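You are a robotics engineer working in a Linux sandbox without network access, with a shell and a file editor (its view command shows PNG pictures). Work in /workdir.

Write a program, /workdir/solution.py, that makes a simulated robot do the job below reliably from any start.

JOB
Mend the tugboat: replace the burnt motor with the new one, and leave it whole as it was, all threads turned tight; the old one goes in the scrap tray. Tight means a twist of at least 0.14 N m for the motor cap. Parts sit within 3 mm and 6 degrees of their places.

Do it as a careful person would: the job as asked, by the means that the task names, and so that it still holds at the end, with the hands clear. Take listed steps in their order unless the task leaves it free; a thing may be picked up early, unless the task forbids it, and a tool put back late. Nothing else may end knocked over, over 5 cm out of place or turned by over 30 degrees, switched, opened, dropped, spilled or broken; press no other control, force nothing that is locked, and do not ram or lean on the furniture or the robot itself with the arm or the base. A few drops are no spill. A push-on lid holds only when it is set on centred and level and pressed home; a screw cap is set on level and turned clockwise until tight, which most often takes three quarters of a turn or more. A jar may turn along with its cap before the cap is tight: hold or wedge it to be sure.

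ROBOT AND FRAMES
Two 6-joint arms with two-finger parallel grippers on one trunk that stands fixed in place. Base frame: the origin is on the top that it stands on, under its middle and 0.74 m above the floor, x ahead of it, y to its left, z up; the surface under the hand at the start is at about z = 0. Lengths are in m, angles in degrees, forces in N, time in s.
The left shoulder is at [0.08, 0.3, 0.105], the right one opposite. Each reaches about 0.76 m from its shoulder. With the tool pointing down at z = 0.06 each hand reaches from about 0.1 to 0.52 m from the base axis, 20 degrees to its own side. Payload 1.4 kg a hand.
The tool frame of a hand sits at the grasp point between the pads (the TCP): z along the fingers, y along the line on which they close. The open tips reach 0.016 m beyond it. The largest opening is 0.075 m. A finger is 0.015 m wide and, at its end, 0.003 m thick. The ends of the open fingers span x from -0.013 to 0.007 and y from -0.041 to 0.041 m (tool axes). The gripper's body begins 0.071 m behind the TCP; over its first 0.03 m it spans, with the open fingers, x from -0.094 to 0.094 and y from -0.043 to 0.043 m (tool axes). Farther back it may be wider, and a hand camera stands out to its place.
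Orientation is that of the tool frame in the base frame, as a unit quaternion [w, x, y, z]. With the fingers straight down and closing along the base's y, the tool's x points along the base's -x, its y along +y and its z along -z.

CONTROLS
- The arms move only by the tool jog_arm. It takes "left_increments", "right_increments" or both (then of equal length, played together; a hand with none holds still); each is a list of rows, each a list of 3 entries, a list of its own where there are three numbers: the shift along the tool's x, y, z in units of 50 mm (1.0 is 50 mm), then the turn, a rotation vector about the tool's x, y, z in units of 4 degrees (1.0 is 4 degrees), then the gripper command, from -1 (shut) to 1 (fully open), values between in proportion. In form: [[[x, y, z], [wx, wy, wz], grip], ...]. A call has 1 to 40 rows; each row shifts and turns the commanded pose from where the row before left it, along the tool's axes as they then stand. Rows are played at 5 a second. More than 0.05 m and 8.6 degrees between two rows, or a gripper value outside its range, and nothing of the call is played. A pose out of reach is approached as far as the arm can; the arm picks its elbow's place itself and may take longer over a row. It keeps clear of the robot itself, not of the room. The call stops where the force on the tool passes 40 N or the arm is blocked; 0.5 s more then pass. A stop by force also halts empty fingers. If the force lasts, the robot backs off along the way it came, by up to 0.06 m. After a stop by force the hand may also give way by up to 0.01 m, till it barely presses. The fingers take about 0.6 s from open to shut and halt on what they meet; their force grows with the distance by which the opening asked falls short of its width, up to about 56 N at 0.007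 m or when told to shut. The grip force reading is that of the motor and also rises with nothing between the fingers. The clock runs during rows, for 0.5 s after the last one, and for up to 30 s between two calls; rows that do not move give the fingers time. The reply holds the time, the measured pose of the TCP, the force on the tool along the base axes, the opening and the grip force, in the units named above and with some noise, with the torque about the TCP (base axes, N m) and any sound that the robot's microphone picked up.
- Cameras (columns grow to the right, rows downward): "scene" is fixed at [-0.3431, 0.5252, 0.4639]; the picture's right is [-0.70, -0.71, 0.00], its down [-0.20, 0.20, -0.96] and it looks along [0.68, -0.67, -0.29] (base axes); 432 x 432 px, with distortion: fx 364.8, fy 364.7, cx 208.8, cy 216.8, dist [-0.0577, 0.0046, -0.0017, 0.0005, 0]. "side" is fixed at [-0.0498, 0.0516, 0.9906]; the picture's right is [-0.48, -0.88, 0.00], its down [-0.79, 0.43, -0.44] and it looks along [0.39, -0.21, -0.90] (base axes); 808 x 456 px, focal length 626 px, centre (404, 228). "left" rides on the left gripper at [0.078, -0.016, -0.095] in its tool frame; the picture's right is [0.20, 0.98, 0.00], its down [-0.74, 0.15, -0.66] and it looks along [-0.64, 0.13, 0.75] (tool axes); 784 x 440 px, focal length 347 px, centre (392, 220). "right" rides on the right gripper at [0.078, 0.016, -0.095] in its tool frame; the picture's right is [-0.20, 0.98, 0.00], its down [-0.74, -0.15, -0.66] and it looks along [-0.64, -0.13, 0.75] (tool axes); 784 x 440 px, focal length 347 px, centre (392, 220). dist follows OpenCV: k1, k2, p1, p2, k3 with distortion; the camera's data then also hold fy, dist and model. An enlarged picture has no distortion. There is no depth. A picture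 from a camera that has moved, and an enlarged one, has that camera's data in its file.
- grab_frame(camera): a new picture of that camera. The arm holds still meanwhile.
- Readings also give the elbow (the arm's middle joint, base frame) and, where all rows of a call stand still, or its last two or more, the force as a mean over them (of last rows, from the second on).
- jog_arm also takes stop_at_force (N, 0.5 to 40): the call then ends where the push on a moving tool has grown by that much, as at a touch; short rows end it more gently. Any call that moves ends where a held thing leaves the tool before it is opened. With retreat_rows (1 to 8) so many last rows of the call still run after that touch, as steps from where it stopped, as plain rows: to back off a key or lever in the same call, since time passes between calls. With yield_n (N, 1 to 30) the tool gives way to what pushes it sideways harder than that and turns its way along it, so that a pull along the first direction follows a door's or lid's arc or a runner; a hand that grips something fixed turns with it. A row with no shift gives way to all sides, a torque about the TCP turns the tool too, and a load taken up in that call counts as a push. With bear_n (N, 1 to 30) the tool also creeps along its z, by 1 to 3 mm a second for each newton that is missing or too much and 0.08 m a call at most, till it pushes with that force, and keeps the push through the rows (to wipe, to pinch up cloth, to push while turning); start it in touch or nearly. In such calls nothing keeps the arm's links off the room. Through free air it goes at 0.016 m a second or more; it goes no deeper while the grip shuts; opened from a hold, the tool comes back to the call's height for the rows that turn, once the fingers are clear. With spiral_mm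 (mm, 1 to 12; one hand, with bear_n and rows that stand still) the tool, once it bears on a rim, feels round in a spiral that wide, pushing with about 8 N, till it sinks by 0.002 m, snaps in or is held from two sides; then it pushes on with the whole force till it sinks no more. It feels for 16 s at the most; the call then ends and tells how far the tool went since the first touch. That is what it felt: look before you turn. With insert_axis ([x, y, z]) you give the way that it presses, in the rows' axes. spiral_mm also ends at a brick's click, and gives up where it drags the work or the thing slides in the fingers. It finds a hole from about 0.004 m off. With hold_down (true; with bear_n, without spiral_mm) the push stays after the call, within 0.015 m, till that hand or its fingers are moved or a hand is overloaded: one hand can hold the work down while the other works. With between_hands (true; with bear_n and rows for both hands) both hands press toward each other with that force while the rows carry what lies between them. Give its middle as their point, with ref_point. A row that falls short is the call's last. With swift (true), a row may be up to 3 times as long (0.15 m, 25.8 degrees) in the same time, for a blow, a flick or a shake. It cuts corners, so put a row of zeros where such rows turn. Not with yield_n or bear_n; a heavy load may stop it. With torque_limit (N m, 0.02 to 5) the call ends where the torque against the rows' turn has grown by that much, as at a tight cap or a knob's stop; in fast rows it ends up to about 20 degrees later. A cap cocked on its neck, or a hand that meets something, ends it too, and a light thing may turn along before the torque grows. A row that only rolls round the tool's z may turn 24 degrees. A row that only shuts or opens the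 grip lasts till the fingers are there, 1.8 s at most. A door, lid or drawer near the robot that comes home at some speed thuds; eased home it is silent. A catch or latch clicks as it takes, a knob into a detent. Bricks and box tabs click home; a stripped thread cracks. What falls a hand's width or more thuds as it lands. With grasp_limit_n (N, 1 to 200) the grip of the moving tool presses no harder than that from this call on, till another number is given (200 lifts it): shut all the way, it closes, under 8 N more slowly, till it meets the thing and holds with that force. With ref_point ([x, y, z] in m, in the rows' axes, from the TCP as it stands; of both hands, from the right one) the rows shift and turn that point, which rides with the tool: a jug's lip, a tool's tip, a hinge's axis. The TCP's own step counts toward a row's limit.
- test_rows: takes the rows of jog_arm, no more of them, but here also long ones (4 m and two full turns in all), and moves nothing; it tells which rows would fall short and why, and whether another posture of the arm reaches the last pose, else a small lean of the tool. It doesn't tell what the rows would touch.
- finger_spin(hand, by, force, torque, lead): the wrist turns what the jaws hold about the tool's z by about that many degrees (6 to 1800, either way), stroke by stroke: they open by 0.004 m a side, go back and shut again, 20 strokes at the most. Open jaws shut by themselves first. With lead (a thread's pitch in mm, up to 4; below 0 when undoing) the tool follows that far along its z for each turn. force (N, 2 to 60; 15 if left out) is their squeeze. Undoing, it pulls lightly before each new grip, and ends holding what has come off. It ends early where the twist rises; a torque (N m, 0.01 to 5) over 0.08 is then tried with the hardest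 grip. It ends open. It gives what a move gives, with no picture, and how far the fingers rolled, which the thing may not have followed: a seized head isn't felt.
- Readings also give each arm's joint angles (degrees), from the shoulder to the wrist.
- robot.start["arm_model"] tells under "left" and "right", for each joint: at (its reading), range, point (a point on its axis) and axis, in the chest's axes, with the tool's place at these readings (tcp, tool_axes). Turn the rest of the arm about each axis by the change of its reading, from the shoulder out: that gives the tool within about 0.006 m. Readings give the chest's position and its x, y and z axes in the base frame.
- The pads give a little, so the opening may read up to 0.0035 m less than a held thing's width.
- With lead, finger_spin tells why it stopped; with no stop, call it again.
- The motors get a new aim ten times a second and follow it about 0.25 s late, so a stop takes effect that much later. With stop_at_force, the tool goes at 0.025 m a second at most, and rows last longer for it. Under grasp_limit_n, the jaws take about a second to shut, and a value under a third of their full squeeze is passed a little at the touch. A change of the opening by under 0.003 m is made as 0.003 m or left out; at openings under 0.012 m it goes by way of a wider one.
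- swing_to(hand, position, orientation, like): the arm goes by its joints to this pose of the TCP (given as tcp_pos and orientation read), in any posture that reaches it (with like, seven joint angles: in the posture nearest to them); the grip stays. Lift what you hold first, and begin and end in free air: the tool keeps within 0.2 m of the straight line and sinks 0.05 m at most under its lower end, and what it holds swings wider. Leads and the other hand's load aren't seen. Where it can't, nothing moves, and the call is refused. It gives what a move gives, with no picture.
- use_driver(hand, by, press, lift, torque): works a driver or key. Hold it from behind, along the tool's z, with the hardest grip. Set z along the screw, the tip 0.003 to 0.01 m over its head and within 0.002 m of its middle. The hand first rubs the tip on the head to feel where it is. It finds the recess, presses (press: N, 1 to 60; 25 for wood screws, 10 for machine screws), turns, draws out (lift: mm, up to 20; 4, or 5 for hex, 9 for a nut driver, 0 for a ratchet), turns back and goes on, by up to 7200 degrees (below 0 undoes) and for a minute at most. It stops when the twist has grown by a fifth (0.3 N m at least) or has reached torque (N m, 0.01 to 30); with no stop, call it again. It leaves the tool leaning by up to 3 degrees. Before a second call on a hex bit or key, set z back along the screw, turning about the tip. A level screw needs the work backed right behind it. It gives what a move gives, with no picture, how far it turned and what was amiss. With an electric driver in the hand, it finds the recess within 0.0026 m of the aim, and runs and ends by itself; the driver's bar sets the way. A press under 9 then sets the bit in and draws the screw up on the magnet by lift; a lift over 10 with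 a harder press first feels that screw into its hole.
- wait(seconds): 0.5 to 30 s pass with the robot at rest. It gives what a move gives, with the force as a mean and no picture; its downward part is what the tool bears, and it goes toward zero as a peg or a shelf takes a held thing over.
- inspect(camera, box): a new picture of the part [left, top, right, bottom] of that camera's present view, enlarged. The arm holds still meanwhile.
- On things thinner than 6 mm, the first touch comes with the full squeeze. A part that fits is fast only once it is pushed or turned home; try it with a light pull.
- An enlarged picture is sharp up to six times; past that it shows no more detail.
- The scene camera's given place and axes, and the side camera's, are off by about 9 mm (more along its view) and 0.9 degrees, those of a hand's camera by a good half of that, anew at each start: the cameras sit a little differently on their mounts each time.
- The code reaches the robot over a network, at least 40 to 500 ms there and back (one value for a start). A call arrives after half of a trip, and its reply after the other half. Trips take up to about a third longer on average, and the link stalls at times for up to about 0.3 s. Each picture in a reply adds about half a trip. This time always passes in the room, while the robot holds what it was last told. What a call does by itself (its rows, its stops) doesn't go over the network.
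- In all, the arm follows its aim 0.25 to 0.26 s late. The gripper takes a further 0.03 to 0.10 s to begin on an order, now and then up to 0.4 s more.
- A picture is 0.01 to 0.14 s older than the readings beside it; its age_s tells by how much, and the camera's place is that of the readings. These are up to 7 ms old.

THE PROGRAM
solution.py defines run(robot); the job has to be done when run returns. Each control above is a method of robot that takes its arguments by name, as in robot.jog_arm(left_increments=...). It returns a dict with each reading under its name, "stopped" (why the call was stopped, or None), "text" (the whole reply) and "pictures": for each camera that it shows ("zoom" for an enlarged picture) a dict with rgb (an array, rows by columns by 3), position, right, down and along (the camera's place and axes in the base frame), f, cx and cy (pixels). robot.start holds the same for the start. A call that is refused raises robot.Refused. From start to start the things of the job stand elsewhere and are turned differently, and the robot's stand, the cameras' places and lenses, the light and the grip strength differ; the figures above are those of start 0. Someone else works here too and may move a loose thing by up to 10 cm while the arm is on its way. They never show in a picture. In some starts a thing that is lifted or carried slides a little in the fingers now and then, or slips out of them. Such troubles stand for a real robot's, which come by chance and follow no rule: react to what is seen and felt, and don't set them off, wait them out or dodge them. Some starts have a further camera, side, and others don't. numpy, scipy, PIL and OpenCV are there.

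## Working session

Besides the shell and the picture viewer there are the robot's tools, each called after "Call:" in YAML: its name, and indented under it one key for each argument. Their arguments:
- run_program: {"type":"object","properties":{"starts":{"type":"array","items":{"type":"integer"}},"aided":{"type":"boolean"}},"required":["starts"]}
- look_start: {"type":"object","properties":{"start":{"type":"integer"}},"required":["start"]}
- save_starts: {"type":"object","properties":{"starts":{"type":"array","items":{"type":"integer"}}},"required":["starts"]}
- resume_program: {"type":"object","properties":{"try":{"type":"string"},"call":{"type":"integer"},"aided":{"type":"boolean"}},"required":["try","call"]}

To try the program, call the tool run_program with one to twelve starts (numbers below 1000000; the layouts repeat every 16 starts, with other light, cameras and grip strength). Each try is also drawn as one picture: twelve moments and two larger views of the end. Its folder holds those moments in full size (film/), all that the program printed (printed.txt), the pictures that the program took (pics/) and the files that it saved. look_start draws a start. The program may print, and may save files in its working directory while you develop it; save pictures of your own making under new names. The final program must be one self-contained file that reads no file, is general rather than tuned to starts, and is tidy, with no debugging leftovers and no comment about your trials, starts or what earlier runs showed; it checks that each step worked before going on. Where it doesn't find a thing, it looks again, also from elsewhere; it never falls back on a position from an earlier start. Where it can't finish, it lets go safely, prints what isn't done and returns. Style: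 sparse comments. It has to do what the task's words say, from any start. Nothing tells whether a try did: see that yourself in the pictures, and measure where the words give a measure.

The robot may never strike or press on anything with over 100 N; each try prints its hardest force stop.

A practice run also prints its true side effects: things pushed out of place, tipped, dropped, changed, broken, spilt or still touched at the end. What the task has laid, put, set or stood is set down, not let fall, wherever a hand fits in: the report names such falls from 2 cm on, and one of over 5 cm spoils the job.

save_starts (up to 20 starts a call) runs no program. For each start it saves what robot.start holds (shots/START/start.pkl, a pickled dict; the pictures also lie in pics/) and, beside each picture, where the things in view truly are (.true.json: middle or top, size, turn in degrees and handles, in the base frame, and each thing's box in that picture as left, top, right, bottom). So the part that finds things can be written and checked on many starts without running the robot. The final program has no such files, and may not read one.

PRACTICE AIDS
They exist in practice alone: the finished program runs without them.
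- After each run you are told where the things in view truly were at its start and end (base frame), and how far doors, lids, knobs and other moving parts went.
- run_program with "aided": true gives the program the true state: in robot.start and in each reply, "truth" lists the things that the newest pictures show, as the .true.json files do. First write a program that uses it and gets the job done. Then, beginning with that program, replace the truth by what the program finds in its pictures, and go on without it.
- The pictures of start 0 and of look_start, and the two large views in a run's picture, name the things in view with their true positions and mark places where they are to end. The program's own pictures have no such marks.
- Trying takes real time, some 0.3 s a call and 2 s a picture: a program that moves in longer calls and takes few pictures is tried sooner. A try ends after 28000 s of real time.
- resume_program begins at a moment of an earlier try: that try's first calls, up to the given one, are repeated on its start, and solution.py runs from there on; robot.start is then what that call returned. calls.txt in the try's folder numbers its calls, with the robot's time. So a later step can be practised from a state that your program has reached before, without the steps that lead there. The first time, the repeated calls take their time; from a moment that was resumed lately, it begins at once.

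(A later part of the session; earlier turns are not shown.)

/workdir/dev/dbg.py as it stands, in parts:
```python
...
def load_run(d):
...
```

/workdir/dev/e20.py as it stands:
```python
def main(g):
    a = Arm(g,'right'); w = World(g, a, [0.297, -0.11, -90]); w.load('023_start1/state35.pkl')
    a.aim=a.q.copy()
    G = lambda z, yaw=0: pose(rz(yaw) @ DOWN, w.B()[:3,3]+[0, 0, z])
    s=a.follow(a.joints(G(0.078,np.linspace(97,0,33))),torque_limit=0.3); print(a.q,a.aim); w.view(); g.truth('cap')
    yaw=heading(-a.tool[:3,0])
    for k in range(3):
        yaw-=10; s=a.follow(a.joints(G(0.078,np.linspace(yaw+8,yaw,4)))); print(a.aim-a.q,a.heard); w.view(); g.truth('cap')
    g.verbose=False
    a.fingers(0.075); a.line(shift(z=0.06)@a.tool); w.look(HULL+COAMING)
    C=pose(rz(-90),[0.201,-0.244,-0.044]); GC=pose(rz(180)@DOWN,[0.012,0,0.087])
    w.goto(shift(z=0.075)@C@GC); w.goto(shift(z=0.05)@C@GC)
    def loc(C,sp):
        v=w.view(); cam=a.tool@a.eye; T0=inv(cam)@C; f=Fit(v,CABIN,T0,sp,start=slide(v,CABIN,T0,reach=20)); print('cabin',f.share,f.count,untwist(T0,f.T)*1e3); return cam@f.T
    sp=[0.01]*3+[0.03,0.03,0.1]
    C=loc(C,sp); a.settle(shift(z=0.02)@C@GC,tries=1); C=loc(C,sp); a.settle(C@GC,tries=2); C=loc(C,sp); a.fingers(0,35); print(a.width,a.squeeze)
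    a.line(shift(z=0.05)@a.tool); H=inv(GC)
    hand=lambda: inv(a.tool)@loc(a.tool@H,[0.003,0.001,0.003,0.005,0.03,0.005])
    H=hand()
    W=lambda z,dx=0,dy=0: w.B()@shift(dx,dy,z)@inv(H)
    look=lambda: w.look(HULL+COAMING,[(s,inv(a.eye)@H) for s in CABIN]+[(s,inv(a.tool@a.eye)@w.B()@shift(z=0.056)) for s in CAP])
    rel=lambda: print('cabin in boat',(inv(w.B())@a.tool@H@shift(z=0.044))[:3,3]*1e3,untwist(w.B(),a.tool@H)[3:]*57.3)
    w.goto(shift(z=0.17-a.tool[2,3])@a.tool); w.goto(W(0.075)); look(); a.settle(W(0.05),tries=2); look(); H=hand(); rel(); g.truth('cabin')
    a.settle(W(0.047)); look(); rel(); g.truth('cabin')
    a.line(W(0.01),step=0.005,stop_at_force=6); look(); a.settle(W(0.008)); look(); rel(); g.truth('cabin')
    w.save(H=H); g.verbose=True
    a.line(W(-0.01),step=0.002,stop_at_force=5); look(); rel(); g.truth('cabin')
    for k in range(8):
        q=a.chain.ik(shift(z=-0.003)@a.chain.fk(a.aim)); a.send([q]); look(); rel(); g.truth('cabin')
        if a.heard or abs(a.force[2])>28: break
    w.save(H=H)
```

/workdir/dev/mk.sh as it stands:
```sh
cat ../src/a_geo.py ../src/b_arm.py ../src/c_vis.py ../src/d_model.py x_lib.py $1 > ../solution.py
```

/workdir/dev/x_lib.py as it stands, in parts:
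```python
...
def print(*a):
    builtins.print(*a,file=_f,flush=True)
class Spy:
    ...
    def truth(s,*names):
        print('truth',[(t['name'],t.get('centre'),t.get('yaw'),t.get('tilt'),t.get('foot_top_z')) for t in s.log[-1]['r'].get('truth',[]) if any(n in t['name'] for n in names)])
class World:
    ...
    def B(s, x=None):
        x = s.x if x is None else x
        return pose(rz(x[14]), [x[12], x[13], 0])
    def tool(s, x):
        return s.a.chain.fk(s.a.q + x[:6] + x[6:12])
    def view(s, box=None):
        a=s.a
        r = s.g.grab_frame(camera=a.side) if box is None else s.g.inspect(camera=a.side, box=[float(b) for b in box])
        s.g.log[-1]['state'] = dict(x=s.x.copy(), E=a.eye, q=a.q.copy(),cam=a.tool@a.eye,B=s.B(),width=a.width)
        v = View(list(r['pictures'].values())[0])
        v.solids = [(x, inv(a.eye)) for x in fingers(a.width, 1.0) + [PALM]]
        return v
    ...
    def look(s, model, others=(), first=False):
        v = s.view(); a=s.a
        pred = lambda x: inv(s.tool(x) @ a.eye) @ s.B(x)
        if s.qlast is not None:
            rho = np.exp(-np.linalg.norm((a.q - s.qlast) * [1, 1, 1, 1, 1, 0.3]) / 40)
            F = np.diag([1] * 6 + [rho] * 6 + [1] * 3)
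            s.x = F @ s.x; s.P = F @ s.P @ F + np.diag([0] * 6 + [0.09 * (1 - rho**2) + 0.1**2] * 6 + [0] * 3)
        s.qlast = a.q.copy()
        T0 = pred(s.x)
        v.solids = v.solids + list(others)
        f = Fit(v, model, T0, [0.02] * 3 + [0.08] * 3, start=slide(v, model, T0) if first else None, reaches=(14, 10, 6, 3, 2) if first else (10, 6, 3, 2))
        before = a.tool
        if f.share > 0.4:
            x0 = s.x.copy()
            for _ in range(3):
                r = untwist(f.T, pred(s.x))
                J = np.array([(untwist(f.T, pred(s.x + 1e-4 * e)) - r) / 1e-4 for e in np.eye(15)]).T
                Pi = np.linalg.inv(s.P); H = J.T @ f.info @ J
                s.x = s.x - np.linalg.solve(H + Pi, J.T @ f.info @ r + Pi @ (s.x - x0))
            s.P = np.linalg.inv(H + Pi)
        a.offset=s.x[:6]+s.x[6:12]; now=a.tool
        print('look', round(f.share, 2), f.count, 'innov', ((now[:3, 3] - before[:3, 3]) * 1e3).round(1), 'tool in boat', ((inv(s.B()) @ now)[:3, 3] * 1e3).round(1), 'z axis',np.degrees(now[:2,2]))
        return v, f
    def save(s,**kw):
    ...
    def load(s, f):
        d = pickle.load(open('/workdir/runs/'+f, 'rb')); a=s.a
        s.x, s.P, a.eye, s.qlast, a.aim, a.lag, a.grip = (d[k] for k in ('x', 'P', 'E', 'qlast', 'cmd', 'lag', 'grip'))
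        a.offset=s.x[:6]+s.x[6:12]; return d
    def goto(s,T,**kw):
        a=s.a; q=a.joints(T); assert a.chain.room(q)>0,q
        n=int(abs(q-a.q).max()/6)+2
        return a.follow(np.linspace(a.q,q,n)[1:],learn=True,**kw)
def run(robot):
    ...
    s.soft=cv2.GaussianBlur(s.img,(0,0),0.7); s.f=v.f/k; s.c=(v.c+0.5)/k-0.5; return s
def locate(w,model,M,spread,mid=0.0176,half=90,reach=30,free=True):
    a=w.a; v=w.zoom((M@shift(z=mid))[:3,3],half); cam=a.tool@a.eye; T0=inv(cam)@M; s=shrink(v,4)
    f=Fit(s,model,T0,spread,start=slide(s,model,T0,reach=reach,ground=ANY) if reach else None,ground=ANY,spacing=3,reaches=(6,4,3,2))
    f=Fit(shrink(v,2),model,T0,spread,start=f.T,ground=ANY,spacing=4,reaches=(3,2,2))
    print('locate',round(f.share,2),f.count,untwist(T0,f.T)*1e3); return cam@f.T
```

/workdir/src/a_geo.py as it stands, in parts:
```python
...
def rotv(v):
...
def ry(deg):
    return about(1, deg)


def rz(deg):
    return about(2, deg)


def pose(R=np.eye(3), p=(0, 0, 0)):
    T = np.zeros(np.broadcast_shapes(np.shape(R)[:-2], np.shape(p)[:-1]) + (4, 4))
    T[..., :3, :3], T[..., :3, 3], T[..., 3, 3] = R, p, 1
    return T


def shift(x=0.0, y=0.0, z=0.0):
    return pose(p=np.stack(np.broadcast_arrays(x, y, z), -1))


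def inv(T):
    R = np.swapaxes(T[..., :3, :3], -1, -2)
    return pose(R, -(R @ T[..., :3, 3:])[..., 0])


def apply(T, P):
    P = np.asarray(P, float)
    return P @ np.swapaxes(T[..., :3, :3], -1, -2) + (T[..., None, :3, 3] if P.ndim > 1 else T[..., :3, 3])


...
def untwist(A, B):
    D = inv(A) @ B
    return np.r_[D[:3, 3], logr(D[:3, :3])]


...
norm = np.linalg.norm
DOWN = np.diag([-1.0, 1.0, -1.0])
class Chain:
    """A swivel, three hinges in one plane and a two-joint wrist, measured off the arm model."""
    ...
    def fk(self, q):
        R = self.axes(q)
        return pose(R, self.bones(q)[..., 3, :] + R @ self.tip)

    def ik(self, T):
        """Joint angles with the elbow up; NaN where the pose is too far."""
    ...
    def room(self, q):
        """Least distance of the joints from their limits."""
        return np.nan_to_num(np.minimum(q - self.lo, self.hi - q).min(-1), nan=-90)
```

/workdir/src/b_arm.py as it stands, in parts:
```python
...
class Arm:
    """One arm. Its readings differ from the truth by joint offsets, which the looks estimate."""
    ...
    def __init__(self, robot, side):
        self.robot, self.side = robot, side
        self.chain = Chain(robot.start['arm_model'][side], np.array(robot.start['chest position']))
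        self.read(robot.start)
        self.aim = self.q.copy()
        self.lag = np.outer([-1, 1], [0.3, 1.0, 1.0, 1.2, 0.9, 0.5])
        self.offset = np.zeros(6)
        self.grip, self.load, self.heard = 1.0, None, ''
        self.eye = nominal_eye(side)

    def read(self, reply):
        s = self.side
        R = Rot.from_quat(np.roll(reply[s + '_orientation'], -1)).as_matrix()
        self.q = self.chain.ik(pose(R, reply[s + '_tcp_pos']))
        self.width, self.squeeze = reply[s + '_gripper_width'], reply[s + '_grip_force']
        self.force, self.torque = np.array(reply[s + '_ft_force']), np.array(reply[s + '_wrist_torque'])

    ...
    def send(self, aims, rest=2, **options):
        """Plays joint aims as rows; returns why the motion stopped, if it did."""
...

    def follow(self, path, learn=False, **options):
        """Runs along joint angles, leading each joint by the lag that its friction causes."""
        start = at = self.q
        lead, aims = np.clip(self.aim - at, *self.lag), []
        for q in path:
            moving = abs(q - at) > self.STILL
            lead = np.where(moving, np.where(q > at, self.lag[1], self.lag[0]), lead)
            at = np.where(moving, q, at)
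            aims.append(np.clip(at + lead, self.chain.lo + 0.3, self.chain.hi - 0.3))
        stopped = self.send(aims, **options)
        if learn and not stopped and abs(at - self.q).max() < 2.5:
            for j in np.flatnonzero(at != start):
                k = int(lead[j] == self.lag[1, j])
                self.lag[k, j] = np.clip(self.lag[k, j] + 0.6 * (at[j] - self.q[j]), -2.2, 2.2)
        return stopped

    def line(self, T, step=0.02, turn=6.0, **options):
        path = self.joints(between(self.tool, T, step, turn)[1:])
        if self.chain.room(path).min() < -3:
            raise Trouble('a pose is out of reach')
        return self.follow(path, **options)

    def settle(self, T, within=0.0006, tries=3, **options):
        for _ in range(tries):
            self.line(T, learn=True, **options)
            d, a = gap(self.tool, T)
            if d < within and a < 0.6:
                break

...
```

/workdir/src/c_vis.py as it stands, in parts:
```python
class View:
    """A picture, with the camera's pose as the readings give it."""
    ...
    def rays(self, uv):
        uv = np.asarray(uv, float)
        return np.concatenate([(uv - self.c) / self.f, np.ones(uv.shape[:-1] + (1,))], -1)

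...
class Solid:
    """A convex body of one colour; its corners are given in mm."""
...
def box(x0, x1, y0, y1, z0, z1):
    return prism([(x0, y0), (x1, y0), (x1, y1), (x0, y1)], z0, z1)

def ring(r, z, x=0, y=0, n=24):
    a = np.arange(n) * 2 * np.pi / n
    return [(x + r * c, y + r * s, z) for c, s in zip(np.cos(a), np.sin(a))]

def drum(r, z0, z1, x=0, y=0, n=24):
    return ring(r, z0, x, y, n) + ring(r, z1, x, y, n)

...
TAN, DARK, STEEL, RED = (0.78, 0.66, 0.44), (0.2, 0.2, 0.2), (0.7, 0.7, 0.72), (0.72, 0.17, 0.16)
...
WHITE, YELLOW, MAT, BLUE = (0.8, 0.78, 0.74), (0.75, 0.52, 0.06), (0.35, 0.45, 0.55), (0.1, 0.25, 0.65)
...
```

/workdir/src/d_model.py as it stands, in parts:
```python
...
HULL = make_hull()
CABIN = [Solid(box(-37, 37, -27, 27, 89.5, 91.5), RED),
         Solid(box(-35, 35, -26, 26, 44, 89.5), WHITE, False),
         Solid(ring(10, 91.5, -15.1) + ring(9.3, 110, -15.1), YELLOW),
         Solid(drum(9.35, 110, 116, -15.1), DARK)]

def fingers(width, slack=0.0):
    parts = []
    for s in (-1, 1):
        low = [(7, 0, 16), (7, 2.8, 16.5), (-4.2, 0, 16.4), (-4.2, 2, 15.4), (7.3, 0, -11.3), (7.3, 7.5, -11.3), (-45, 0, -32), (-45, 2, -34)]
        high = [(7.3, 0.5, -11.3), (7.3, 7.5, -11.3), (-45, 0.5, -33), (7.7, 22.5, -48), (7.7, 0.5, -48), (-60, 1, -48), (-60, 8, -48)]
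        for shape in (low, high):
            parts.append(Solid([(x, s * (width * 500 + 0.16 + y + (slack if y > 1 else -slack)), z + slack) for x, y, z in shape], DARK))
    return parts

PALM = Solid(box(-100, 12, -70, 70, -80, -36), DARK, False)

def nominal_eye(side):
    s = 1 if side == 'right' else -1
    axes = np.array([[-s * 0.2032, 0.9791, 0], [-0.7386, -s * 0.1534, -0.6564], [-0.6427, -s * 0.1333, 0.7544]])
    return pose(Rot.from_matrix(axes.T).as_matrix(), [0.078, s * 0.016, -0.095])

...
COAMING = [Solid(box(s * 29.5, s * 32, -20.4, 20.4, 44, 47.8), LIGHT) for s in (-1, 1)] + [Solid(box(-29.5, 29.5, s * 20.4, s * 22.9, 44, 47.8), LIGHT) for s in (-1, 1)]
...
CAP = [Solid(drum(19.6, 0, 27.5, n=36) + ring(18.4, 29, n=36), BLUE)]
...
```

View /tmp/a.png

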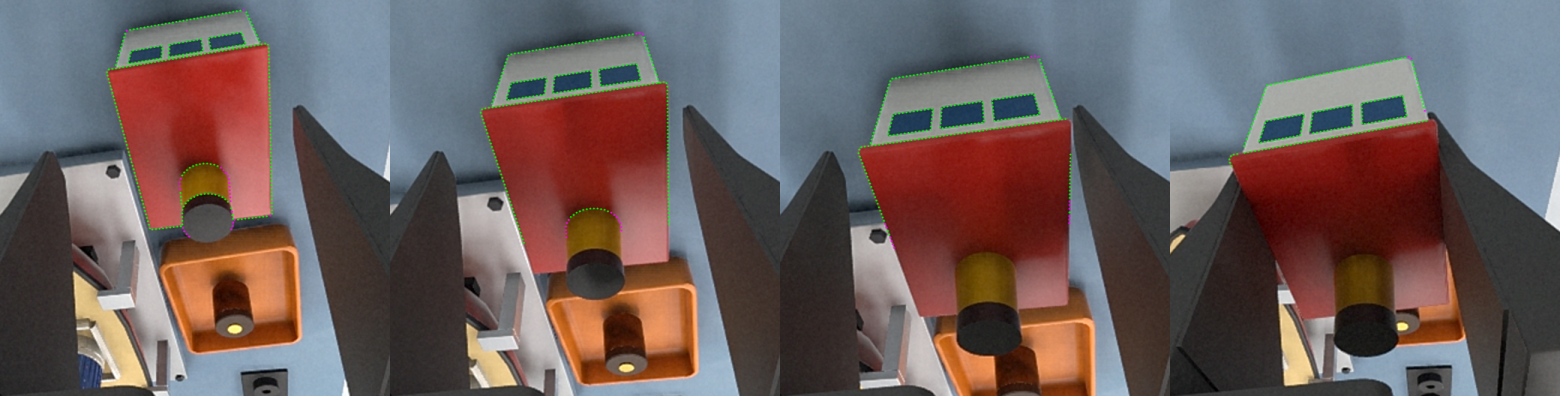

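```bash
cd /workdir; cat > /tmp/t.py <<'EOF'
exec(open('/workdir/dev/dbg.py').read())
log,out=load_run('026_start1')
s=pickle.load(open('shots/1/start.pkl','rb')); c=Chain(s['arm_model']['right'],np.array(s['chest position']))
d=pickle.load(open('runs/023_start1/state35.pkl','rb')); T=c.fk(d['cmd']); print(d['lag'])
for l in log:
    r=l['r']
    if 'right_tcp_pos' in r:
        for row in l['kw']['right_increments']: T=T@pose(rotv(np.radians(4*np.array(row[1]))),np.array(row[0])*0.05)
        q=c.ik(pose(Rot.from_quat(np.roll(r['right_orientation'],-1)).as_matrix(),r['right_tcp_pos']))
        print(l['n'],len(l['kw']['right_increments']),np.array(r['right_tcp_pos'])*1e3,T[:3,3]*1e3,c.ik(T)-q,q,r['stopped'],[x for x in r['text'].split('\n') if not x.startswith(('left_','right_','chest','time'))])
    else: print(l['n'],'pic',(l['state']['cam']@inv(l['state']['E']))[:3,3]*1e3,[(t['centre'],t['yaw'],t['tilt']) for t in r['truth'] if 'cabin' in t['name']])
EOF
python3 /tmp/t.py | tail -15
```

```text
8 pic [ 293.6  -109.38   76.56] [([0.201, -0.244, 0.036], -90.0, 0)]
9 4 [ 298.3 -106.6   77.7] [ 297.16 -107.05   79.97] [-0.31 -1.56  1.35 -0.64 -0.22  2.97] [ 32.    10.94 103.28  63.19  89.64  56.39] None ["right joints allow a turn about the tool's z of: [60.0, -180.0]"]
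10 6 [ 297.9 -107.3  133.3] [ 299.69 -106.94  134.27] [-0.11  0.86 -1.22  1.16  0.27  1.79] [32.08  9.7  92.02 75.45 89.88 56.21] None ["right joints allow a turn about the tool's z of: [60.0, -180.0]"]
11 pic [ 294.72 -109.97  131.11] [([0.201, -0.244, 0.036], -90.0, 0)]
12 21 [ 209.7 -259.6  114.6] [ 195.66 -257.71  111.49] [ 2.37 -1.3   1.42  0.91 -0.38  4.4 ] [ 29.46 -24.58 126.    76.48  89.86 -61.84] None ["right joints allow a turn about the tool's z of: [210.0, -50.0]"]
13 3 [ 207.1 -259.6   86.4] [ 200.99 -252.24   80.3 ] [ 2.28  0.08  1.25 -1.49 -0.53  5.17] [ 29.93 -23.38 131.82  70.97  89.96 -60.96] None ["right joints allow a turn about the tool's z of: [200.0, -50.0]"]
14 pic [ 205.05 -262.72   88.48] [([0.201, -0.244, 0.036], -90.0, 0)]
15 4 [ 204.7 -261.    61.2] [ 198.17 -252.61   57.23] [ 2.38 -0.86  1.18 -1.38 -0.85  5.26] [ 29.86 -24.74 138.27  64.47  89.92 -60.79] None ["right joints allow a turn about the tool's z of: [40.0, -40.0]"]
16 pic [ 202.65 -264.15   63.18] [([0.201, -0.244, 0.036], -90.0, 0)]
17 4 [ 202.7 -262.1   37.3] [ 195.35 -254.18   32.06] [ 2.44  0.23  0.98 -1.3  -0.84  5.29] [ 29.78 -21.45 142.1   59.53  89.81 -61.03] None ["right joints allow a turn about the tool's z of: [40.0, -40.0]"]
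18 3 [ 204.1 -261.9   41.3] [ 199.77 -251.46   46.58] [ 2.71 -0.77 -1.    0.63 -0.76  5.39] [ 29.53 -23.   141.94  59.81  89.77 -61.11] None ["right joints allow a turn about the tool's z of: [40.0, -40.0]"]
19 pic [ 202.09 -265.02   43.29] [([0.201, -0.244, 0.036], -90.0, 0)]
20 7 [ 204.2 -261.    41.9] [ 199.77 -251.46   46.58] [ 2.35 -0.68 -0.91  0.6  -0.85  5.19] [ 29.9  -23.08 141.85  59.84  89.85 -60.91] None ["right joints allow a turn about the tool's z of: [40.0, -50.0]"]
21 5 [ 206.7 -265.5   89. ] [ 203.11 -259.92   96.11] [ 2.35 -0.63 -1.3   1.09  0.35  4.65] [ 28.44 -26.42 132.84  71.04  90.04 -63.5 ] None ["right joints allow a turn about the tool's z of: [210.0, -50.0]"]
22 pic [ 204.53 -268.61   90.96] [([0.207, -0.246, 0.083], -87.0, 1)]
```

```bash
cd /workdir; python3 - <<'EOF'
s=open('src/b_arm.py').read()
i=s.index('    def follow('); j=s.index('    def line(')
s=s[:i]+'''    def follow(self, path, free=False, **options):
        """Runs along joint angles, leading each joint by the lag that its friction causes."""
        start = at = self.q
        lead, way, aims = np.clip(self.aim - at, -self.lag, self.lag), self.way, []
        for q in path:
            moving = abs(q - at) > self.STILL
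            way = np.where(moving, np.sign(q - at), way)
            lead, at = np.where(moving, way * self.lag, lead), np.where(moving, q, at)
            aims.append(np.clip(at + lead, self.chain.lo + 0.3, self.chain.hi - 0.3))
        stopped = self.send(aims, **options)
        if free and not stopped:
            miss = (self.aim - lead - self.q) * (at != start)
            small = np.clip(miss, -0.7, 0.7)
            self.lag = np.clip(self.lag + 0.2 * small * way * (way == -self.way), 0.1, 2.0)
            self.aim = self.q + np.clip(self.aim - self.q - miss + 0.4 * small, -self.lag - 0.3, self.lag + 0.3)
        self.way = way
        return stopped

'''+s[j:]
s=s.replace("self.lag = np.outer([-1, 1], [0.3, 1.0, 1.0, 1.2, 0.9, 0.5])","self.lag, self.way = np.array([0.3, 1.0, 1.0, 1.2, 0.9, 0.5]), np.zeros(6)").replace("learn=True","free=True")
open('src/b_arm.py','w').write(s)
s=open('src/d_model.py').read()
i=s.index('CABIN = '); j=s.index('def fingers')
s=s[:i]+'''CABIN = [Solid(box(-37, 37, -27, 27, 89.4, 91.9), RED),
         Solid(box(-35.6, 35.6, -25.1, 25.1, 44, 89.4) + box(-35, 35, -25.7, 25.7, 44, 89.4), WHITE),
         Solid(ring(10.1, 91.9, -15.2) + ring(9.3, 110, -15.2), YELLOW),
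         Solid(drum(9.35, 110, 116, -15.2), DARK)]
CABIN += [Solid(box(35.5, 35.9, y - 5.95, y + 5.95, 71.4, 82.8), (0.15, 0.3, 0.5)) for y in (-14.7, 0, 14.7)]

'''+s[j:]
s=s.replace("        for shape in (low, high):","        for shape in (low, high, box(-62, 8, 0, 23, -64, -48)):").replace("box(-100, 12, -70, 70, -80, -36)","box(-100, 9, -70, 70, -90, -58)")
open('src/d_model.py','w').write(s)
s=open('dev/x_lib.py').read().replace('learn=True','free=True').replace("a.offset=s.x[:6]+s.x[6:12]; return d","a.offset=s.x[:6]+s.x[6:12]\n        if a.lag.ndim==2: a.lag=(a.lag[1]-a.lag[0])/2\n        return d")
open('dev/x_lib.py','w').write(s)
s=open('dev/e20.py').read()
i=s.index("    G = lambda z, yaw=0"); j=s.index("    g.verbose=False")
s=s[:i]+s[j:]
s=s.replace("w.goto(shift(z=0.17-a.tool[2,3])@a.tool)","w.goto(shift(z=0.15-a.tool[2,3])@a.tool)").replace("w.goto(W(0.075))","w.goto(W(0.06))").replace("a.settle(W(0.05),tries=2)","a.settle(W(0.05),tries=1)")
s=s.replace("C=loc(C,sp); a.fingers(0,35)","C=loc(C,sp); print(untwist(C@GC,a.tool)*1e3,a.lag); a.fingers(0,35)")
open('dev/e20.py','w').write(s)
EOF
cd dev; sh mk.sh e20.py; sed -n 420,423p ../runs/026_start1/calls.txt
```

```text
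420 724.1 s jog_arm
421 724.3 s grab_frame
422 726.5 s jog_arm
423 726.7 s grab_frame
```

Call:
resume_program:
  try: "026_start1"
  call: 423
  aided: true

```text
start 1: the program ran to its end; ended at 787 s after 48 calls; force stops 0; side effects: tug cabin is still touched; picture: runs/027_start1/film.png
truly, at the start (base frame, m): new motor middle [0.138, -0.001, 0.012], turned -52.0 degrees; boat cabin middle [0.297, -0.11, 0.08], turned -90.0 degrees; scrap tray top [0.194, -0.107, 0.004], turned 93.0 degrees; push pin middle [0.357, 0.281, 0.017], turned -90.0 degrees; push pin middle [0.357, 0.335, 0.017], turned -90.0 degrees; drive link middle [0.324, 0.282, 0.017], turned -90.0 degrees; link stand middle [0.337, 0.308, 0.009], turned -90.0 degrees; drive link middle [0.324, 0.336, 0.017], turned -90.0 degrees; drive motor middle [0.244, 0.28, 0.008], turned -94.0 degrees; drive motor middle [0.244, 0.34, 0.008], turned -84.0 degrees; leaflet middle [0.531, 0.48, 0.133], turned -90.0 degrees; drive cover middle [0.167, 0.33, 0.006], turned -94.0 degrees; drive cover middle [0.167, 0.24, 0.006], turned -87.0 degrees; scrap tray middle [0.194, -0.107, 0.011], turned 93.0 degrees; leaflet middle [0.516, -0.015, 0.133], turned -92.0 degrees; motor stand middle [0.177, 0.05, 0.006], turned -90.0 degrees
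truly, at the end (base frame, m): motor cap middle [0.297, -0.11, 0.071], turned 52.0 degrees; boat cabin middle [0.297, -0.111, 0.081], turned -90.0 degrees; burnt motor middle [0.197, -0.11, 0.022], turned -70.0 degrees; scrap tray top [0.194, -0.107, 0.004], turned 93.0 degrees; push pin middle [0.357, 0.281, 0.017], turned -90.0 degrees; push pin middle [0.357, 0.335, 0.017], turned -90.0 degrees; drive link middle [0.324, 0.282, 0.017], turned -90.0 degrees; link stand middle [0.337, 0.308, 0.009], turned -90.0 degrees; drive link middle [0.324, 0.336, 0.017], turned -90.0 degrees; scrap tray middle [0.194, -0.107, 0.011], turned 93.0 degrees; drive motor middle [0.244, 0.28, 0.008], turned -94.0 degrees; drive motor middle [0.244, 0.34, 0.008], turned -84.0 degrees; motor stand middle [0.177, 0.05, 0.006], turned -90.0 degrees; leaflet middle [0.531, 0.48, 0.133], turned -90.0 degrees; leaflet middle [0.516, -0.015, 0.133], turned -92.0 degrees; drive cover middle [0.167, 0.33, 0.006], turned -94.0 degrees
```

```bash
cd /workdir; cat runs/027_start1/out.txt | cut -c1-250 | head -70
```

```text
look 0.79 386 innov [-1.1  0.8  1.2] tool in boat [  1.7  -1.2 136.1] z axis [2.04 0.24]
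cabin 0.9215686274509803 188 [ 1.79 -3.9   0.43 -8.8  -2.71 -0.9 ]
cabin 0.8366533864541833 210 [-0.53 -0.5   0.16 -3.52  1.13  1.84]
cabin 0.7581227436823105 210 [-0.65 -1.44  0.09 -4.09  0.41  0.4 ]
[ 0.27 -0.48 -0.7   8.74 -2.17  2.96] [0.24 0.76 0.94 1.11 0.84 0.86]
0.0528 30.2
cabin 0.7276595744680852 171 [-0.    0.15 -0.61  0.12 -3.52  5.74]
look 0.83 154 innov [-0.1 -0.4 -0.6] tool in boat [ 15.3   0.7 146.8] z axis [-0.03  0.5 ]
look 0.81 157 innov [0.1 0.4 0.1] tool in boat [ 11.8  -0.4 139.9] z axis [0.05 0.24]
cabin 0.7957446808510639 187 [ 0.09 -0.18 -0.13 -2.18 -1.62  2.13]
cabin in boat [-0.56 -0.29 96.18] [-0.06 -0.05  0.36]
truth [('boat cabin', [0.297, -0.11, 0.133], -90.0, 0, [0.097, 0.169])]
look 0.82 159 innov [-0.7  0.7 -0.5] tool in boat [ 10.9   0.8 135.2] z axis [0.37 0.45]
cabin in boat [-1.58  1.22 91.6 ] [0.25 0.15 0.13]
truth [('boat cabin', [0.298, -0.109, 0.128], -90.0, 0, [0.092, 0.164])]
look 0.76 149 innov [0.3 0.2 0. ] tool in boat [ 11.4   0.4 130.2] z axis [0.23 0.38]
look 0.89 148 innov [-0.1 -0.3  0.6] tool in boat [12.5  0.5 97.2] z axis [0.42 0.45]
cabin in boat [-0.01  0.94 53.52] [0.3  0.16 0.15]
truth [('boat cabin', [0.298, -0.11, 0.09], -90.0, 0, [0.054, 0.126])]
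saved state at call 30
31  r t 770.7 p [ 295.3 -119.9   88.6] F [0. 0. 3.] M [ 0.09  0.06 -0.02] w 0.0528 30.2 stopped in row 9 (right hand): the force on the tool changed by as much as was asked; the commanded pose now lies on the row's line, as far along as the tool got
look 0.9 163 innov [ 0.6 -0.1 -0.4] tool in boat [12.4 -0.1 88.4] z axis [0.33 0.58]
cabin in boat [-0.22  0.22 44.77] [0.21 0.29 0.16]
truth [('boat cabin', [0.297, -0.11, 0.081], -90.0, 0, [0.045, 0.118])]
33  r t 772.7 p [ 295.2 -119.6   88.6] F [1.9 1.6 2.6] M [-0.03  0.09 -0.01] w 0.0528 30.4 
look 0.9 163 innov [ 0.1 -0.3  0. ] tool in boat [12.3 -0.2 88.4] z axis [0.35 0.55]
cabin in boat [-0.24  0.22 44.78] [0.24 0.25 0.16]
truth [('boat cabin', [0.297, -0.11, 0.081], -90.0, 0, [0.045, 0.118])]
35  r t 774.7 p [ 295.4 -119.7   88.4] F [2.  2.7 3.6] M [-0.05  0.13 -0.03] w 0.0528 30.1 
look 0.9 163 innov [-0.2  0.1  0.2] tool in boat [12.4 -0.2 88.4] z axis [0.34 0.55]
cabin in boat [-0.2   0.18 44.74] [0.23 0.26 0.18]
truth [('boat cabin', [0.297, -0.11, 0.081], -90.0, 0, [0.045, 0.118])]
37  r t 776.7 p [ 295.2 -119.5   88.3] F [3.3 4.  6.9] M [-0.08  0.22 -0.02] w 0.0528 29.5 
look 0.9 163 innov [ 0.2 -0.2  0. ] tool in boat [12.3 -0.2 88.3] z axis [0.37 0.54]
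cabin in boat [-0.22  0.15 44.68] [0.25 0.24 0.17]
truth [('boat cabin', [0.297, -0.11, 0.081], -90.0, 0, [0.045, 0.118])]
39  r t 778.7 p [ 295.5 -119.9   88.1] F [ 3.9  4.7 10.1] M [-0.09  0.26 -0.06] w 0.0528 30.1 
look 0.9 163 innov [-0.3  0.4  0.1] tool in boat [12.4 -0.2 88.3] z axis [0.37 0.57]
cabin in boat [-0.2   0.16 44.63] [0.25 0.27 0.17]
truth [('boat cabin', [0.297, -0.11, 0.081], -90.0, 0, [0.045, 0.117])]
41  r t 780.6 p [ 295.5 -119.8   87.9] F [ 3.7  5.  12.5] M [-0.08  0.33 -0.02] w 0.0528 30.0 
look 0.9 163 innov [-0.1 -0.2  0.1] tool in boat [12.5 -0.3 88.2] z axis [0.5  0.69]
cabin in boat [-0.21  0.15 44.59] [0.39 0.39 0.18]
truth [('boat cabin', [0.297, -0.11, 0.081], -90.0, 0, [0.045, 0.118])]
43  r t 782.6 p [ 295.  -119.6   87.6] F [ 3.3  4.  14.8] M [ 0.    0.32 -0.02] w 0.0528 30.0 
look 0.89 161 innov [ 0.4 -0.4  0.2] tool in boat [12.6 -0.5 88. ] z axis [0.74 0.97]
cabin in boat [-0.25  0.2  44.5 ] [0.62 0.67 0.17]
truth [('boat cabin', [0.297, -0.111, 0.081], -90.0, 1, [0.044, 0.118])]
45  r t 784.6 p [ 295.2 -119.8   87.2] F [ 3.   4.1 14.6] M [-0.03  0.38  0.  ] w 0.0528 29.8 
look 0.89 159 innov [-0.3  0.1  0.2] tool in boat [12.7 -0.6 87.8] z axis [0.93 1.06]
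cabin in boat [-0.26  0.23 44.31] [0.81 0.77 0.18]
truth [('boat cabin', [0.297, -0.111, 0.081], -90.0, 1, [0.044, 0.118])]
47  r t 786.5 p [ 295.1 -119.7   87. ] F [ 2.9  3.8 17. ] M [-0.07  0.41 -0.01] w 0.0528 30.2 
look 0.89 161 innov [ 0.1 -0.1  0.2] tool in boat [12.7 -0.6 87.8] z axis [1.02 1.12]
cabin in boat [-0.28  0.26 44.28] [0.9  0.83 0.17]
truth [('boat cabin', [0.297, -0.111, 0.081], -90.0, 1, [0.044, 0.118])]
saved state at call 48
```

```bash
cd /workdir/dev; cat > e21.py <<'EOF'
def main(g):
    a = Arm(g,'right'); w = World(g, a, [0.297, -0.11, -90]); H=w.load('027_start1/state48.pkl')['H']
    look=lambda: w.look(HULL+COAMING,[(s,inv(a.eye)@H) for s in CABIN]+[(s,inv(a.tool@a.eye)@w.B()@shift(z=0.056)) for s in CAP])
    for k in range(10):
        q=a.chain.ik(shift(z=-0.004)@a.chain.fk(a.aim)); s=a.send([q]); look(); g.truth('cabin')
        if a.heard or s or abs(a.force[2])>32: break
    a.line(a.tool); look(); g.truth('cabin'); a.line(shift(z=0.004)@a.tool); look(); g.truth('cabin'); a.fingers(0.075); a.line(shift(z=0.04)@a.tool); look(); g.truth('cabin')
EOF
sh mk.sh e21.py; tail -1 ../runs/027_start1/calls.txt
```

```text
471 786.8 s grab_frame
```

Call:
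resume_program:
  try: "027_start1"
  call: 471
  aided: true

```text
start 1: the program ran to its end; ended at 797 s after 9 calls; force stops 0; side effects: none; picture: runs/028_start1/film.png
truly, at the start (base frame, m): new motor middle [0.138, -0.001, 0.012], turned -52.0 degrees; boat cabin middle [0.297, -0.11, 0.08], turned -90.0 degrees; scrap tray top [0.194, -0.107, 0.004], turned 93.0 degrees; push pin middle [0.357, 0.281, 0.017], turned -90.0 degrees; push pin middle [0.357, 0.335, 0.017], turned -90.0 degrees; drive link middle [0.324, 0.282, 0.017], turned -90.0 degrees; link stand middle [0.337, 0.308, 0.009], turned -90.0 degrees; drive link middle [0.324, 0.336, 0.017], turned -90.0 degrees; drive motor middle [0.244, 0.28, 0.008], turned -94.0 degrees; drive motor middle [0.244, 0.34, 0.008], turned -84.0 degrees; leaflet middle [0.531, 0.48, 0.133], turned -90.0 degrees; drive cover middle [0.167, 0.33, 0.006], turned -94.0 degrees; drive cover middle [0.167, 0.24, 0.006], turned -87.0 degrees; scrap tray middle [0.194, -0.107, 0.011], turned 93.0 degrees; leaflet middle [0.516, -0.015, 0.133], turned -92.0 degrees; motor stand middle [0.177, 0.05, 0.006], turned -90.0 degrees
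truly, at the end (base frame, m): motor cap middle [0.297, -0.11, 0.071], turned 52.0 degrees; boat cabin middle [0.297, -0.11, 0.08], turned -90.0 degrees; burnt motor middle [0.197, -0.11, 0.022], turned -70.0 degrees; scrap tray top [0.194, -0.107, 0.004], turned 93.0 degrees; push pin middle [0.357, 0.281, 0.017], turned -90.0 degrees; push pin middle [0.357, 0.335, 0.017], turned -90.0 degrees; drive link middle [0.324, 0.282, 0.017], turned -90.0 degrees; link stand middle [0.337, 0.308, 0.009], turned -90.0 degrees; drive link middle [0.324, 0.336, 0.017], turned -90.0 degrees; scrap tray middle [0.194, -0.107, 0.011], turned 93.0 degrees; drive motor middle [0.244, 0.28, 0.008], turned -94.0 degrees; drive motor middle [0.244, 0.34, 0.008], turned -84.0 degrees; leaflet middle [0.531, 0.48, 0.133], turned -90.0 degrees; leaflet middle [0.516, -0.015, 0.133], turned -92.0 degrees; motor stand middle [0.177, 0.05, 0.006], turned -90.0 degrees; drive cover middle [0.167, 0.33, 0.006], turned -94.0 degrees
```

```bash
cd /workdir; cat runs/028_start1/out.txt | cut -c1-250 | head -70
```

```text
1  r t 788.3 p [ 295.6 -119.1   85.4] F [ 4.4  4.5 17.5] M [-0.05  0.62  0.01] w 0.0525 30.2 heard: snap
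look 0.89 161 innov [-0.1  0.2  0.4] tool in boat [12.  -0.2 86.5] z axis [1.25 1.47]
truth [('boat cabin', [0.297, -0.11, 0.08], -90.0, 0, [0.044, 0.116])]
3  r t 790.3 p [ 295.6 -119.5   86.3] F [1.7 2.3 6.4] M [-0.18  0.34 -0.07] w 0.0525 29.6 
look 0.89 161 innov [ 0.   0.4 -0.8] tool in boat [12.  -0.2 86.6] z axis [1.28 1.53]
truth [('boat cabin', [0.297, -0.11, 0.08], -90.0, 0, [0.044, 0.116])]
5  r t 792.3 p [ 295.2 -120.1   87.4] F [-1.8 -2.2 -6.9] M [-0.13 -0.05 -0.1 ] w 0.0525 29.4 
look 0.88 160 innov [ 0.5  0.7 -1.2] tool in boat [11.8 -0.1 86.5] z axis [1.17 1.37]
truth [('boat cabin', [0.297, -0.11, 0.08], -90.0, 0, [0.044, 0.116])]
7  r t 794.7 p [ 295.2 -119.7   87.7] F [-1.4 -1.  -4.4] M [ 0.12 -0.11 -0.04] w 0.0746 0.1 
8  r t 796.5 p [ 295.7 -120.3  124.7] F [-0.4 -0.6 -4.4] M [ 0.05 -0.07  0.  ] w 0.0746 0.1 
look 0.69 152 innov [-0.3  0.3  0.1] tool in boat [ 11.6   0.3 124. ] z axis [0.88 1.23]
truth [('boat cabin', [0.297, -0.11, 0.08], -90.0, 0, [0.044, 0.116])]
```

```bash
cd /workdir; cat > /tmp/t.py <<'EOF'
exec(open('/workdir/dev/dbg.py').read())
for k in (0,2,5,18):
    s=pickle.load(open(f'shots/{k}/start.pkl','rb')); print(k,s['left_tcp_pos'],s['left_joint angles'],s['right_tcp_pos'],s['chest position'],list(s['pictures']))
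s=pickle.load(open('shots/1/start.pkl','rb'))
for side in ('right','left'):
  c=Chain(s['arm_model'][side],np.array(s['chest position'])); E=nominal_eye(side); print(c.lo,c.hi)
  sg=1 if side=='right' else -1
  for tgt,d in (((0.27,-0.1*sg,0),0.38),((0.27,-0.1*sg,0),0.44),((0.3,0,0),0.42),((0.2,-0.3*sg,0),0.36)):
    yaw,lean=[x.ravel() for x in np.meshgrid(np.arange(0,360,15),[10,20,30,40,50])]
    R=rz(yaw)@ry(lean)@DOWN; ray=E[:3,:3]@[0,-0.15,1]; ray/=norm(ray)
    T=pose(R,np.array(tgt)-R@(E[:3,3]+d*ray)); q=c.ik(T); ok=c.room(q)>4
    print(side,tgt,d)
    for i in np.flatnonzero(ok): print('  ',yaw[i],lean[i],q[i].round(),(T[i]@E)[:3,3],T[i,:3,3])
  break
for k in range(16):
    t=json.load(open(f'shots/{k}/pics/000_scene.true.json'))['things']
    print(k,[(x['name'][:4],x['centre'],x['yaw']) for x in t if x['name'] in('new motor','leaflet')])
EOF
python3 /tmp/t.py
```

```text
0 [0.3998, 0.2924, 0.1169] [0.7, 24.9, 0.0, 75.9, 78.9, 89.0, 0.9] [0.4008, -0.2913, 0.1244] [-0.0001, -0.0001, 0.1048] ['scene', 'right', 'left', 'side']
2 [0.31, 0.2927, 0.2924] [0.8, -9.7, 0.0, 74.5, 86.1, 89.0, 1.2] [0.3081, -0.2938, 0.1249] [0.0001, 0.0, 0.1049] ['scene', 'right', 'left', 'side']
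5 [0.3962, 0.2922, 0.1241] [0.7, 24.8, 0.0, 74.6, 81.1, 88.9, 0.9] [0.3999, -0.2922, 0.1235] [-0.0, -0.0, 0.1048] ['scene', 'right', 'left', 'side']
18 [0.4009, 0.2921, 0.293] [0.7, 10.3, 0.0, 54.2, 86.4, 89.0, 1.1] [0.308, -0.2936, 0.1246] [-0.0, 0.0, 0.105] ['scene', 'right', 'left', 'side']
[-148.  -88.    2.  -88.    2. -118.] [173. 118. 175.  88. 178. 118.]
right (0.27, -0.1, 0) 0.38
   255 40 [  2. -21. 109.  78.  52. 112.] [ 0.3  -0.16  0.37] [ 0.28 -0.16  0.25]
   240 50 [-15. -40. 127.  77.  42. 112.] [ 0.25 -0.22  0.36] [ 0.24 -0.19  0.24]
right (0.27, -0.1, 0) 0.44
right (0.3, 0, 0) 0.42
   195 50 [  92.  -18.  107.   75.  138. -110.] [ 0.19 -0.08  0.4 ] [ 0.2  -0.06  0.28]
   270 50 [  8.  -1.  93.  79.  41. 102.] [ 0.35 -0.13  0.4 ] [ 0.33 -0.11  0.28]
right (0.2, -0.3, 0) 0.36
0 [('new ', [0.337, 0.005, 0.012], -49.0), ('leaf', [0.507, -0.14, 0.133], -86.0), ('leaf', [0.531, 0.43, 0.133], -90.0)]
1 [('new ', [0.138, -0.001, 0.012], -52.0), ('leaf', [0.531, 0.48, 0.133], -90.0), ('leaf', [0.516, -0.015, 0.133], -92.0)]
2 [('new ', [0.073, 0.104, 0.018], 86.0), ('leaf', [0.394, 0.236, 0.133], -57.0)]
3 [('new ', [0.328, 0.027, 0.018], -168.0), ('leaf', [0.599, 0.0, 0.133], -92.0), ('leaf', [0.631, 0.68, 0.133], -90.0)]
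4 [('new ', [0.169, 0.207, 0.018], 82.0), ('leaf', [0.611, 0.058, 0.133], -88.0), ('leaf', [0.631, 0.58, 0.133], -90.0)]
5 [('new ', [0.116, 0.103, 0.018], 30.0), ('leaf', [0.536, 0.119, 0.133], -81.0), ('leaf', [0.581, 0.63, 0.133], -90.0)]
6 [('new ', [0.307, 0.181, 0.018], 24.0), ('leaf', [0.482, -0.136, 0.133], -100.0), ('leaf', [0.531, 0.58, 0.133], -90.0)]
7 [('new ', [0.391, 0.028, 0.012], 91.0), ('leaf', [0.508, 0.057, 0.133], -94.0), ('leaf', [0.531, 0.63, 0.133], -90.0)]
8 [('new ', [0.082, 0.009, 0.018], 37.0), ('leaf', [0.485, -0.01, 0.133], -87.0), ('leaf', [0.481, 0.63, 0.133], -90.0)]
9 [('new ', [0.278, 0.133, 0.018], 121.0), ('leaf', [0.554, 0.078, 0.133], -90.0), ('leaf', [0.581, 0.63, 0.133], -90.0)]
10 [('new ', [0.355, 0.186, 0.012], 174.0), ('leaf', [0.53, 0.133, 0.133], -90.0), ('leaf', [0.581, 0.63, 0.133], -90.0)]
11 [('new ', [0.375, 0.164, 0.018], -129.0), ('leaf', [0.602, -0.085, 0.133], -91.0), ('leaf', [0.631, 0.58, 0.133], -90.0)]
12 [('new ', [0.215, 0.01, 0.018], 7.0), ('leaf', [0.596, 0.045, 0.133], -95.0), ('leaf', [0.631, 0.68, 0.133], -90.0)]
13 [('new ', [0.301, 0.113, 0.012], 92.0), ('leaf', [0.607, 0.167, 0.133], -94.0), ('leaf', [0.631, 0.68, 0.133], -90.0)]
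14 [('new ', [0.211, -0.148, 0.012], 101.0), ('leaf', [0.511, -0.12, 0.133], -88.0), ('leaf', [0.531, 0.48, 0.133], -90.0)]
15 [('new ', [0.281, 0.055, 0.018], -50.0), ('leaf', [0.615, -0.048, 0.133], -91.0), ('leaf', [0.631, 0.68, 0.133], -90.0)]/workdir/src/a_geo.py:150: RuntimeWarning: invalid value encountered in divide
  lift = np.degrees(np.angle(upper / arm))
/workdir/src/a_geo.py:151: RuntimeWarning: invalid value encountered in divide
  bend = np.degrees(np.angle(fore / (w - arm))) - lift
```

```bash
cd /workdir; cat > /tmp/t.py <<'EOF'
exec(open('/workdir/dev/dbg.py').read())
s=pickle.load(open('shots/1/start.pkl','rb'))
c=Chain(s['arm_model']['right'],np.array(s['chest position'])); E=nominal_eye('right')
P=np.array([(7,40,16),(-96,43,-50),(-96,-43,-50),(99,16,-109)])/1e3
def show(q):
    q=np.array(q,float);T=c.fk(q); print(q.round(),(apply(T,P)*1e3).round().astype(int).tolist(),(T@E)[:3,2])
for q in np.linspace([0.7,24.9,75.9,78.9,89,0.9],[0,-30,105,82,90,0],5): show(q)
for q in np.linspace([0,-30,105,82,90,0],[4,-18,103,81,46,106],5): show(q)
show([-20,-18,103,81,46,106]);show([-10,-40,115,81,46,106])
v=View(pickle.load(open('shots/0/start.pkl','rb'))['pictures']['side'])
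for uv,z in (((191,124),0.265),((275,276),0),((415,20),0.265)):
    r=v.T[:3,:3]@v.rays(uv); print(v.T[:3,3]+r*(z-v.T[2,3])/r[2])
EOF
python3 /tmp/t.py
```

```text
[ 1. 25. 76. 79. 89.  1.] [[393, -252, 102], [496, -250, 168], [496, -336, 167], [301, -278, 226]] [ 0.65 -0.12 -0.75]
[ 1. 11. 83. 80. 89.  1.] [[356, -254, 146], [452, -253, 222], [451, -339, 221], [251, -280, 260]] [ 0.72 -0.12 -0.69]
[ 0. -3. 90. 80. 90.  0.] [[313, -256, 177], [400, -254, 262], [400, -340, 262], [197, -282, 281]] [ 0.78 -0.13 -0.61]
[  0. -16.  98.  81.  90.   0.] [[267, -258, 195], [346, -256, 288], [346, -342, 288], [142, -283, 287]] [ 0.84 -0.13 -0.53]
[  0. -30. 105.  82.  90.   0.] [[222, -260, 199], [291, -257, 300], [291, -343, 300], [89, -284, 278]] [ 0.89 -0.13 -0.44]
[  0. -30. 105.  82.  90.   0.] [[222, -260, 199], [291, -257, 300], [291, -343, 300], [89, -284, 278]] [ 0.89 -0.13 -0.44]
[  1. -27. 104.  82.  79.  26.] [[244, -205, 216], [313, -258, 302], [283, -334, 275], [113, -211, 301]] [ 0.78 -0.24 -0.58]
[  2. -24. 104.  82.  68.  53.] [[269, -164, 241], [324, -262, 291], [267, -312, 251], [155, -160, 348]] [ 0.57 -0.25 -0.79]
[  3. -21. 104.  81.  57.  80.] [[296, -140, 264], [323, -259, 270], [245, -276, 238], [215, -140, 398]] [ 0.27 -0.13 -0.95]
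[  4. -18. 103.  81.  46. 106.] [[320, -127, 277], [309, -246, 249], [224, -235, 245], [286, -148, 429]] [-0.07  0.1  -0.99]
[-20. -18. 103.  81.  46. 106.] [[368, -248, 277], [309, -352, 249], [236, -307, 245], [328, -253, 429]] [-0.03  0.12 -0.99]
[-10. -40. 115.  81.  46. 106.] [[276, -182, 287], [241, -295, 256], [163, -264, 238], [212, -189, 430]] [ 0.12  0.09 -0.99]
[0.55 0.07 0.27]
[ 0.4   0.06 -0.  ]
[ 0.57 -0.3   0.27]
```

```bash
cd /workdir/dev; cat > e22.py <<'EOF'
def main(g):
    g.verbose=False
    arms=[Arm(g,s) for s in('right','left')]
    def go(a,q):
        q=np.array(q,float)
        if a.side=='left': q=q*[-1,1,1,1,-1,-1]+[0,0,0,0,180,0]
        a.follow(np.linspace(a.q,q,int(abs(q-a.q).max()/7)+2)[1:],free=True); print(a.side,q,a.q-q)
    def look(a):
        w=World(g,a,[0,0,0]); w.view()
        for t in g.log[-1]['r'].get('truth',[]):
            if t['name']=='new motor' and 'box' in t:
                b=t['box']; u=np.clip([(b[0]+b[2])/2,(b[1]+b[3])/2],[66,37],[784-66,440-37]); w.view([u[0]-66,u[1]-37,u[0]+66,u[1]+37]); break
    for a in arms: go(a,[0,-30,105,82,90,0]); World(g,a,[0,0,0]).view()
    for a in arms:
        go(a,[6,-20,104,81,46,106]); look(a)
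        go(a,[-18,-32,111,81,48,100]); look(a)
EOF
sh mk.sh e22.py
```

```text
(no output)
```

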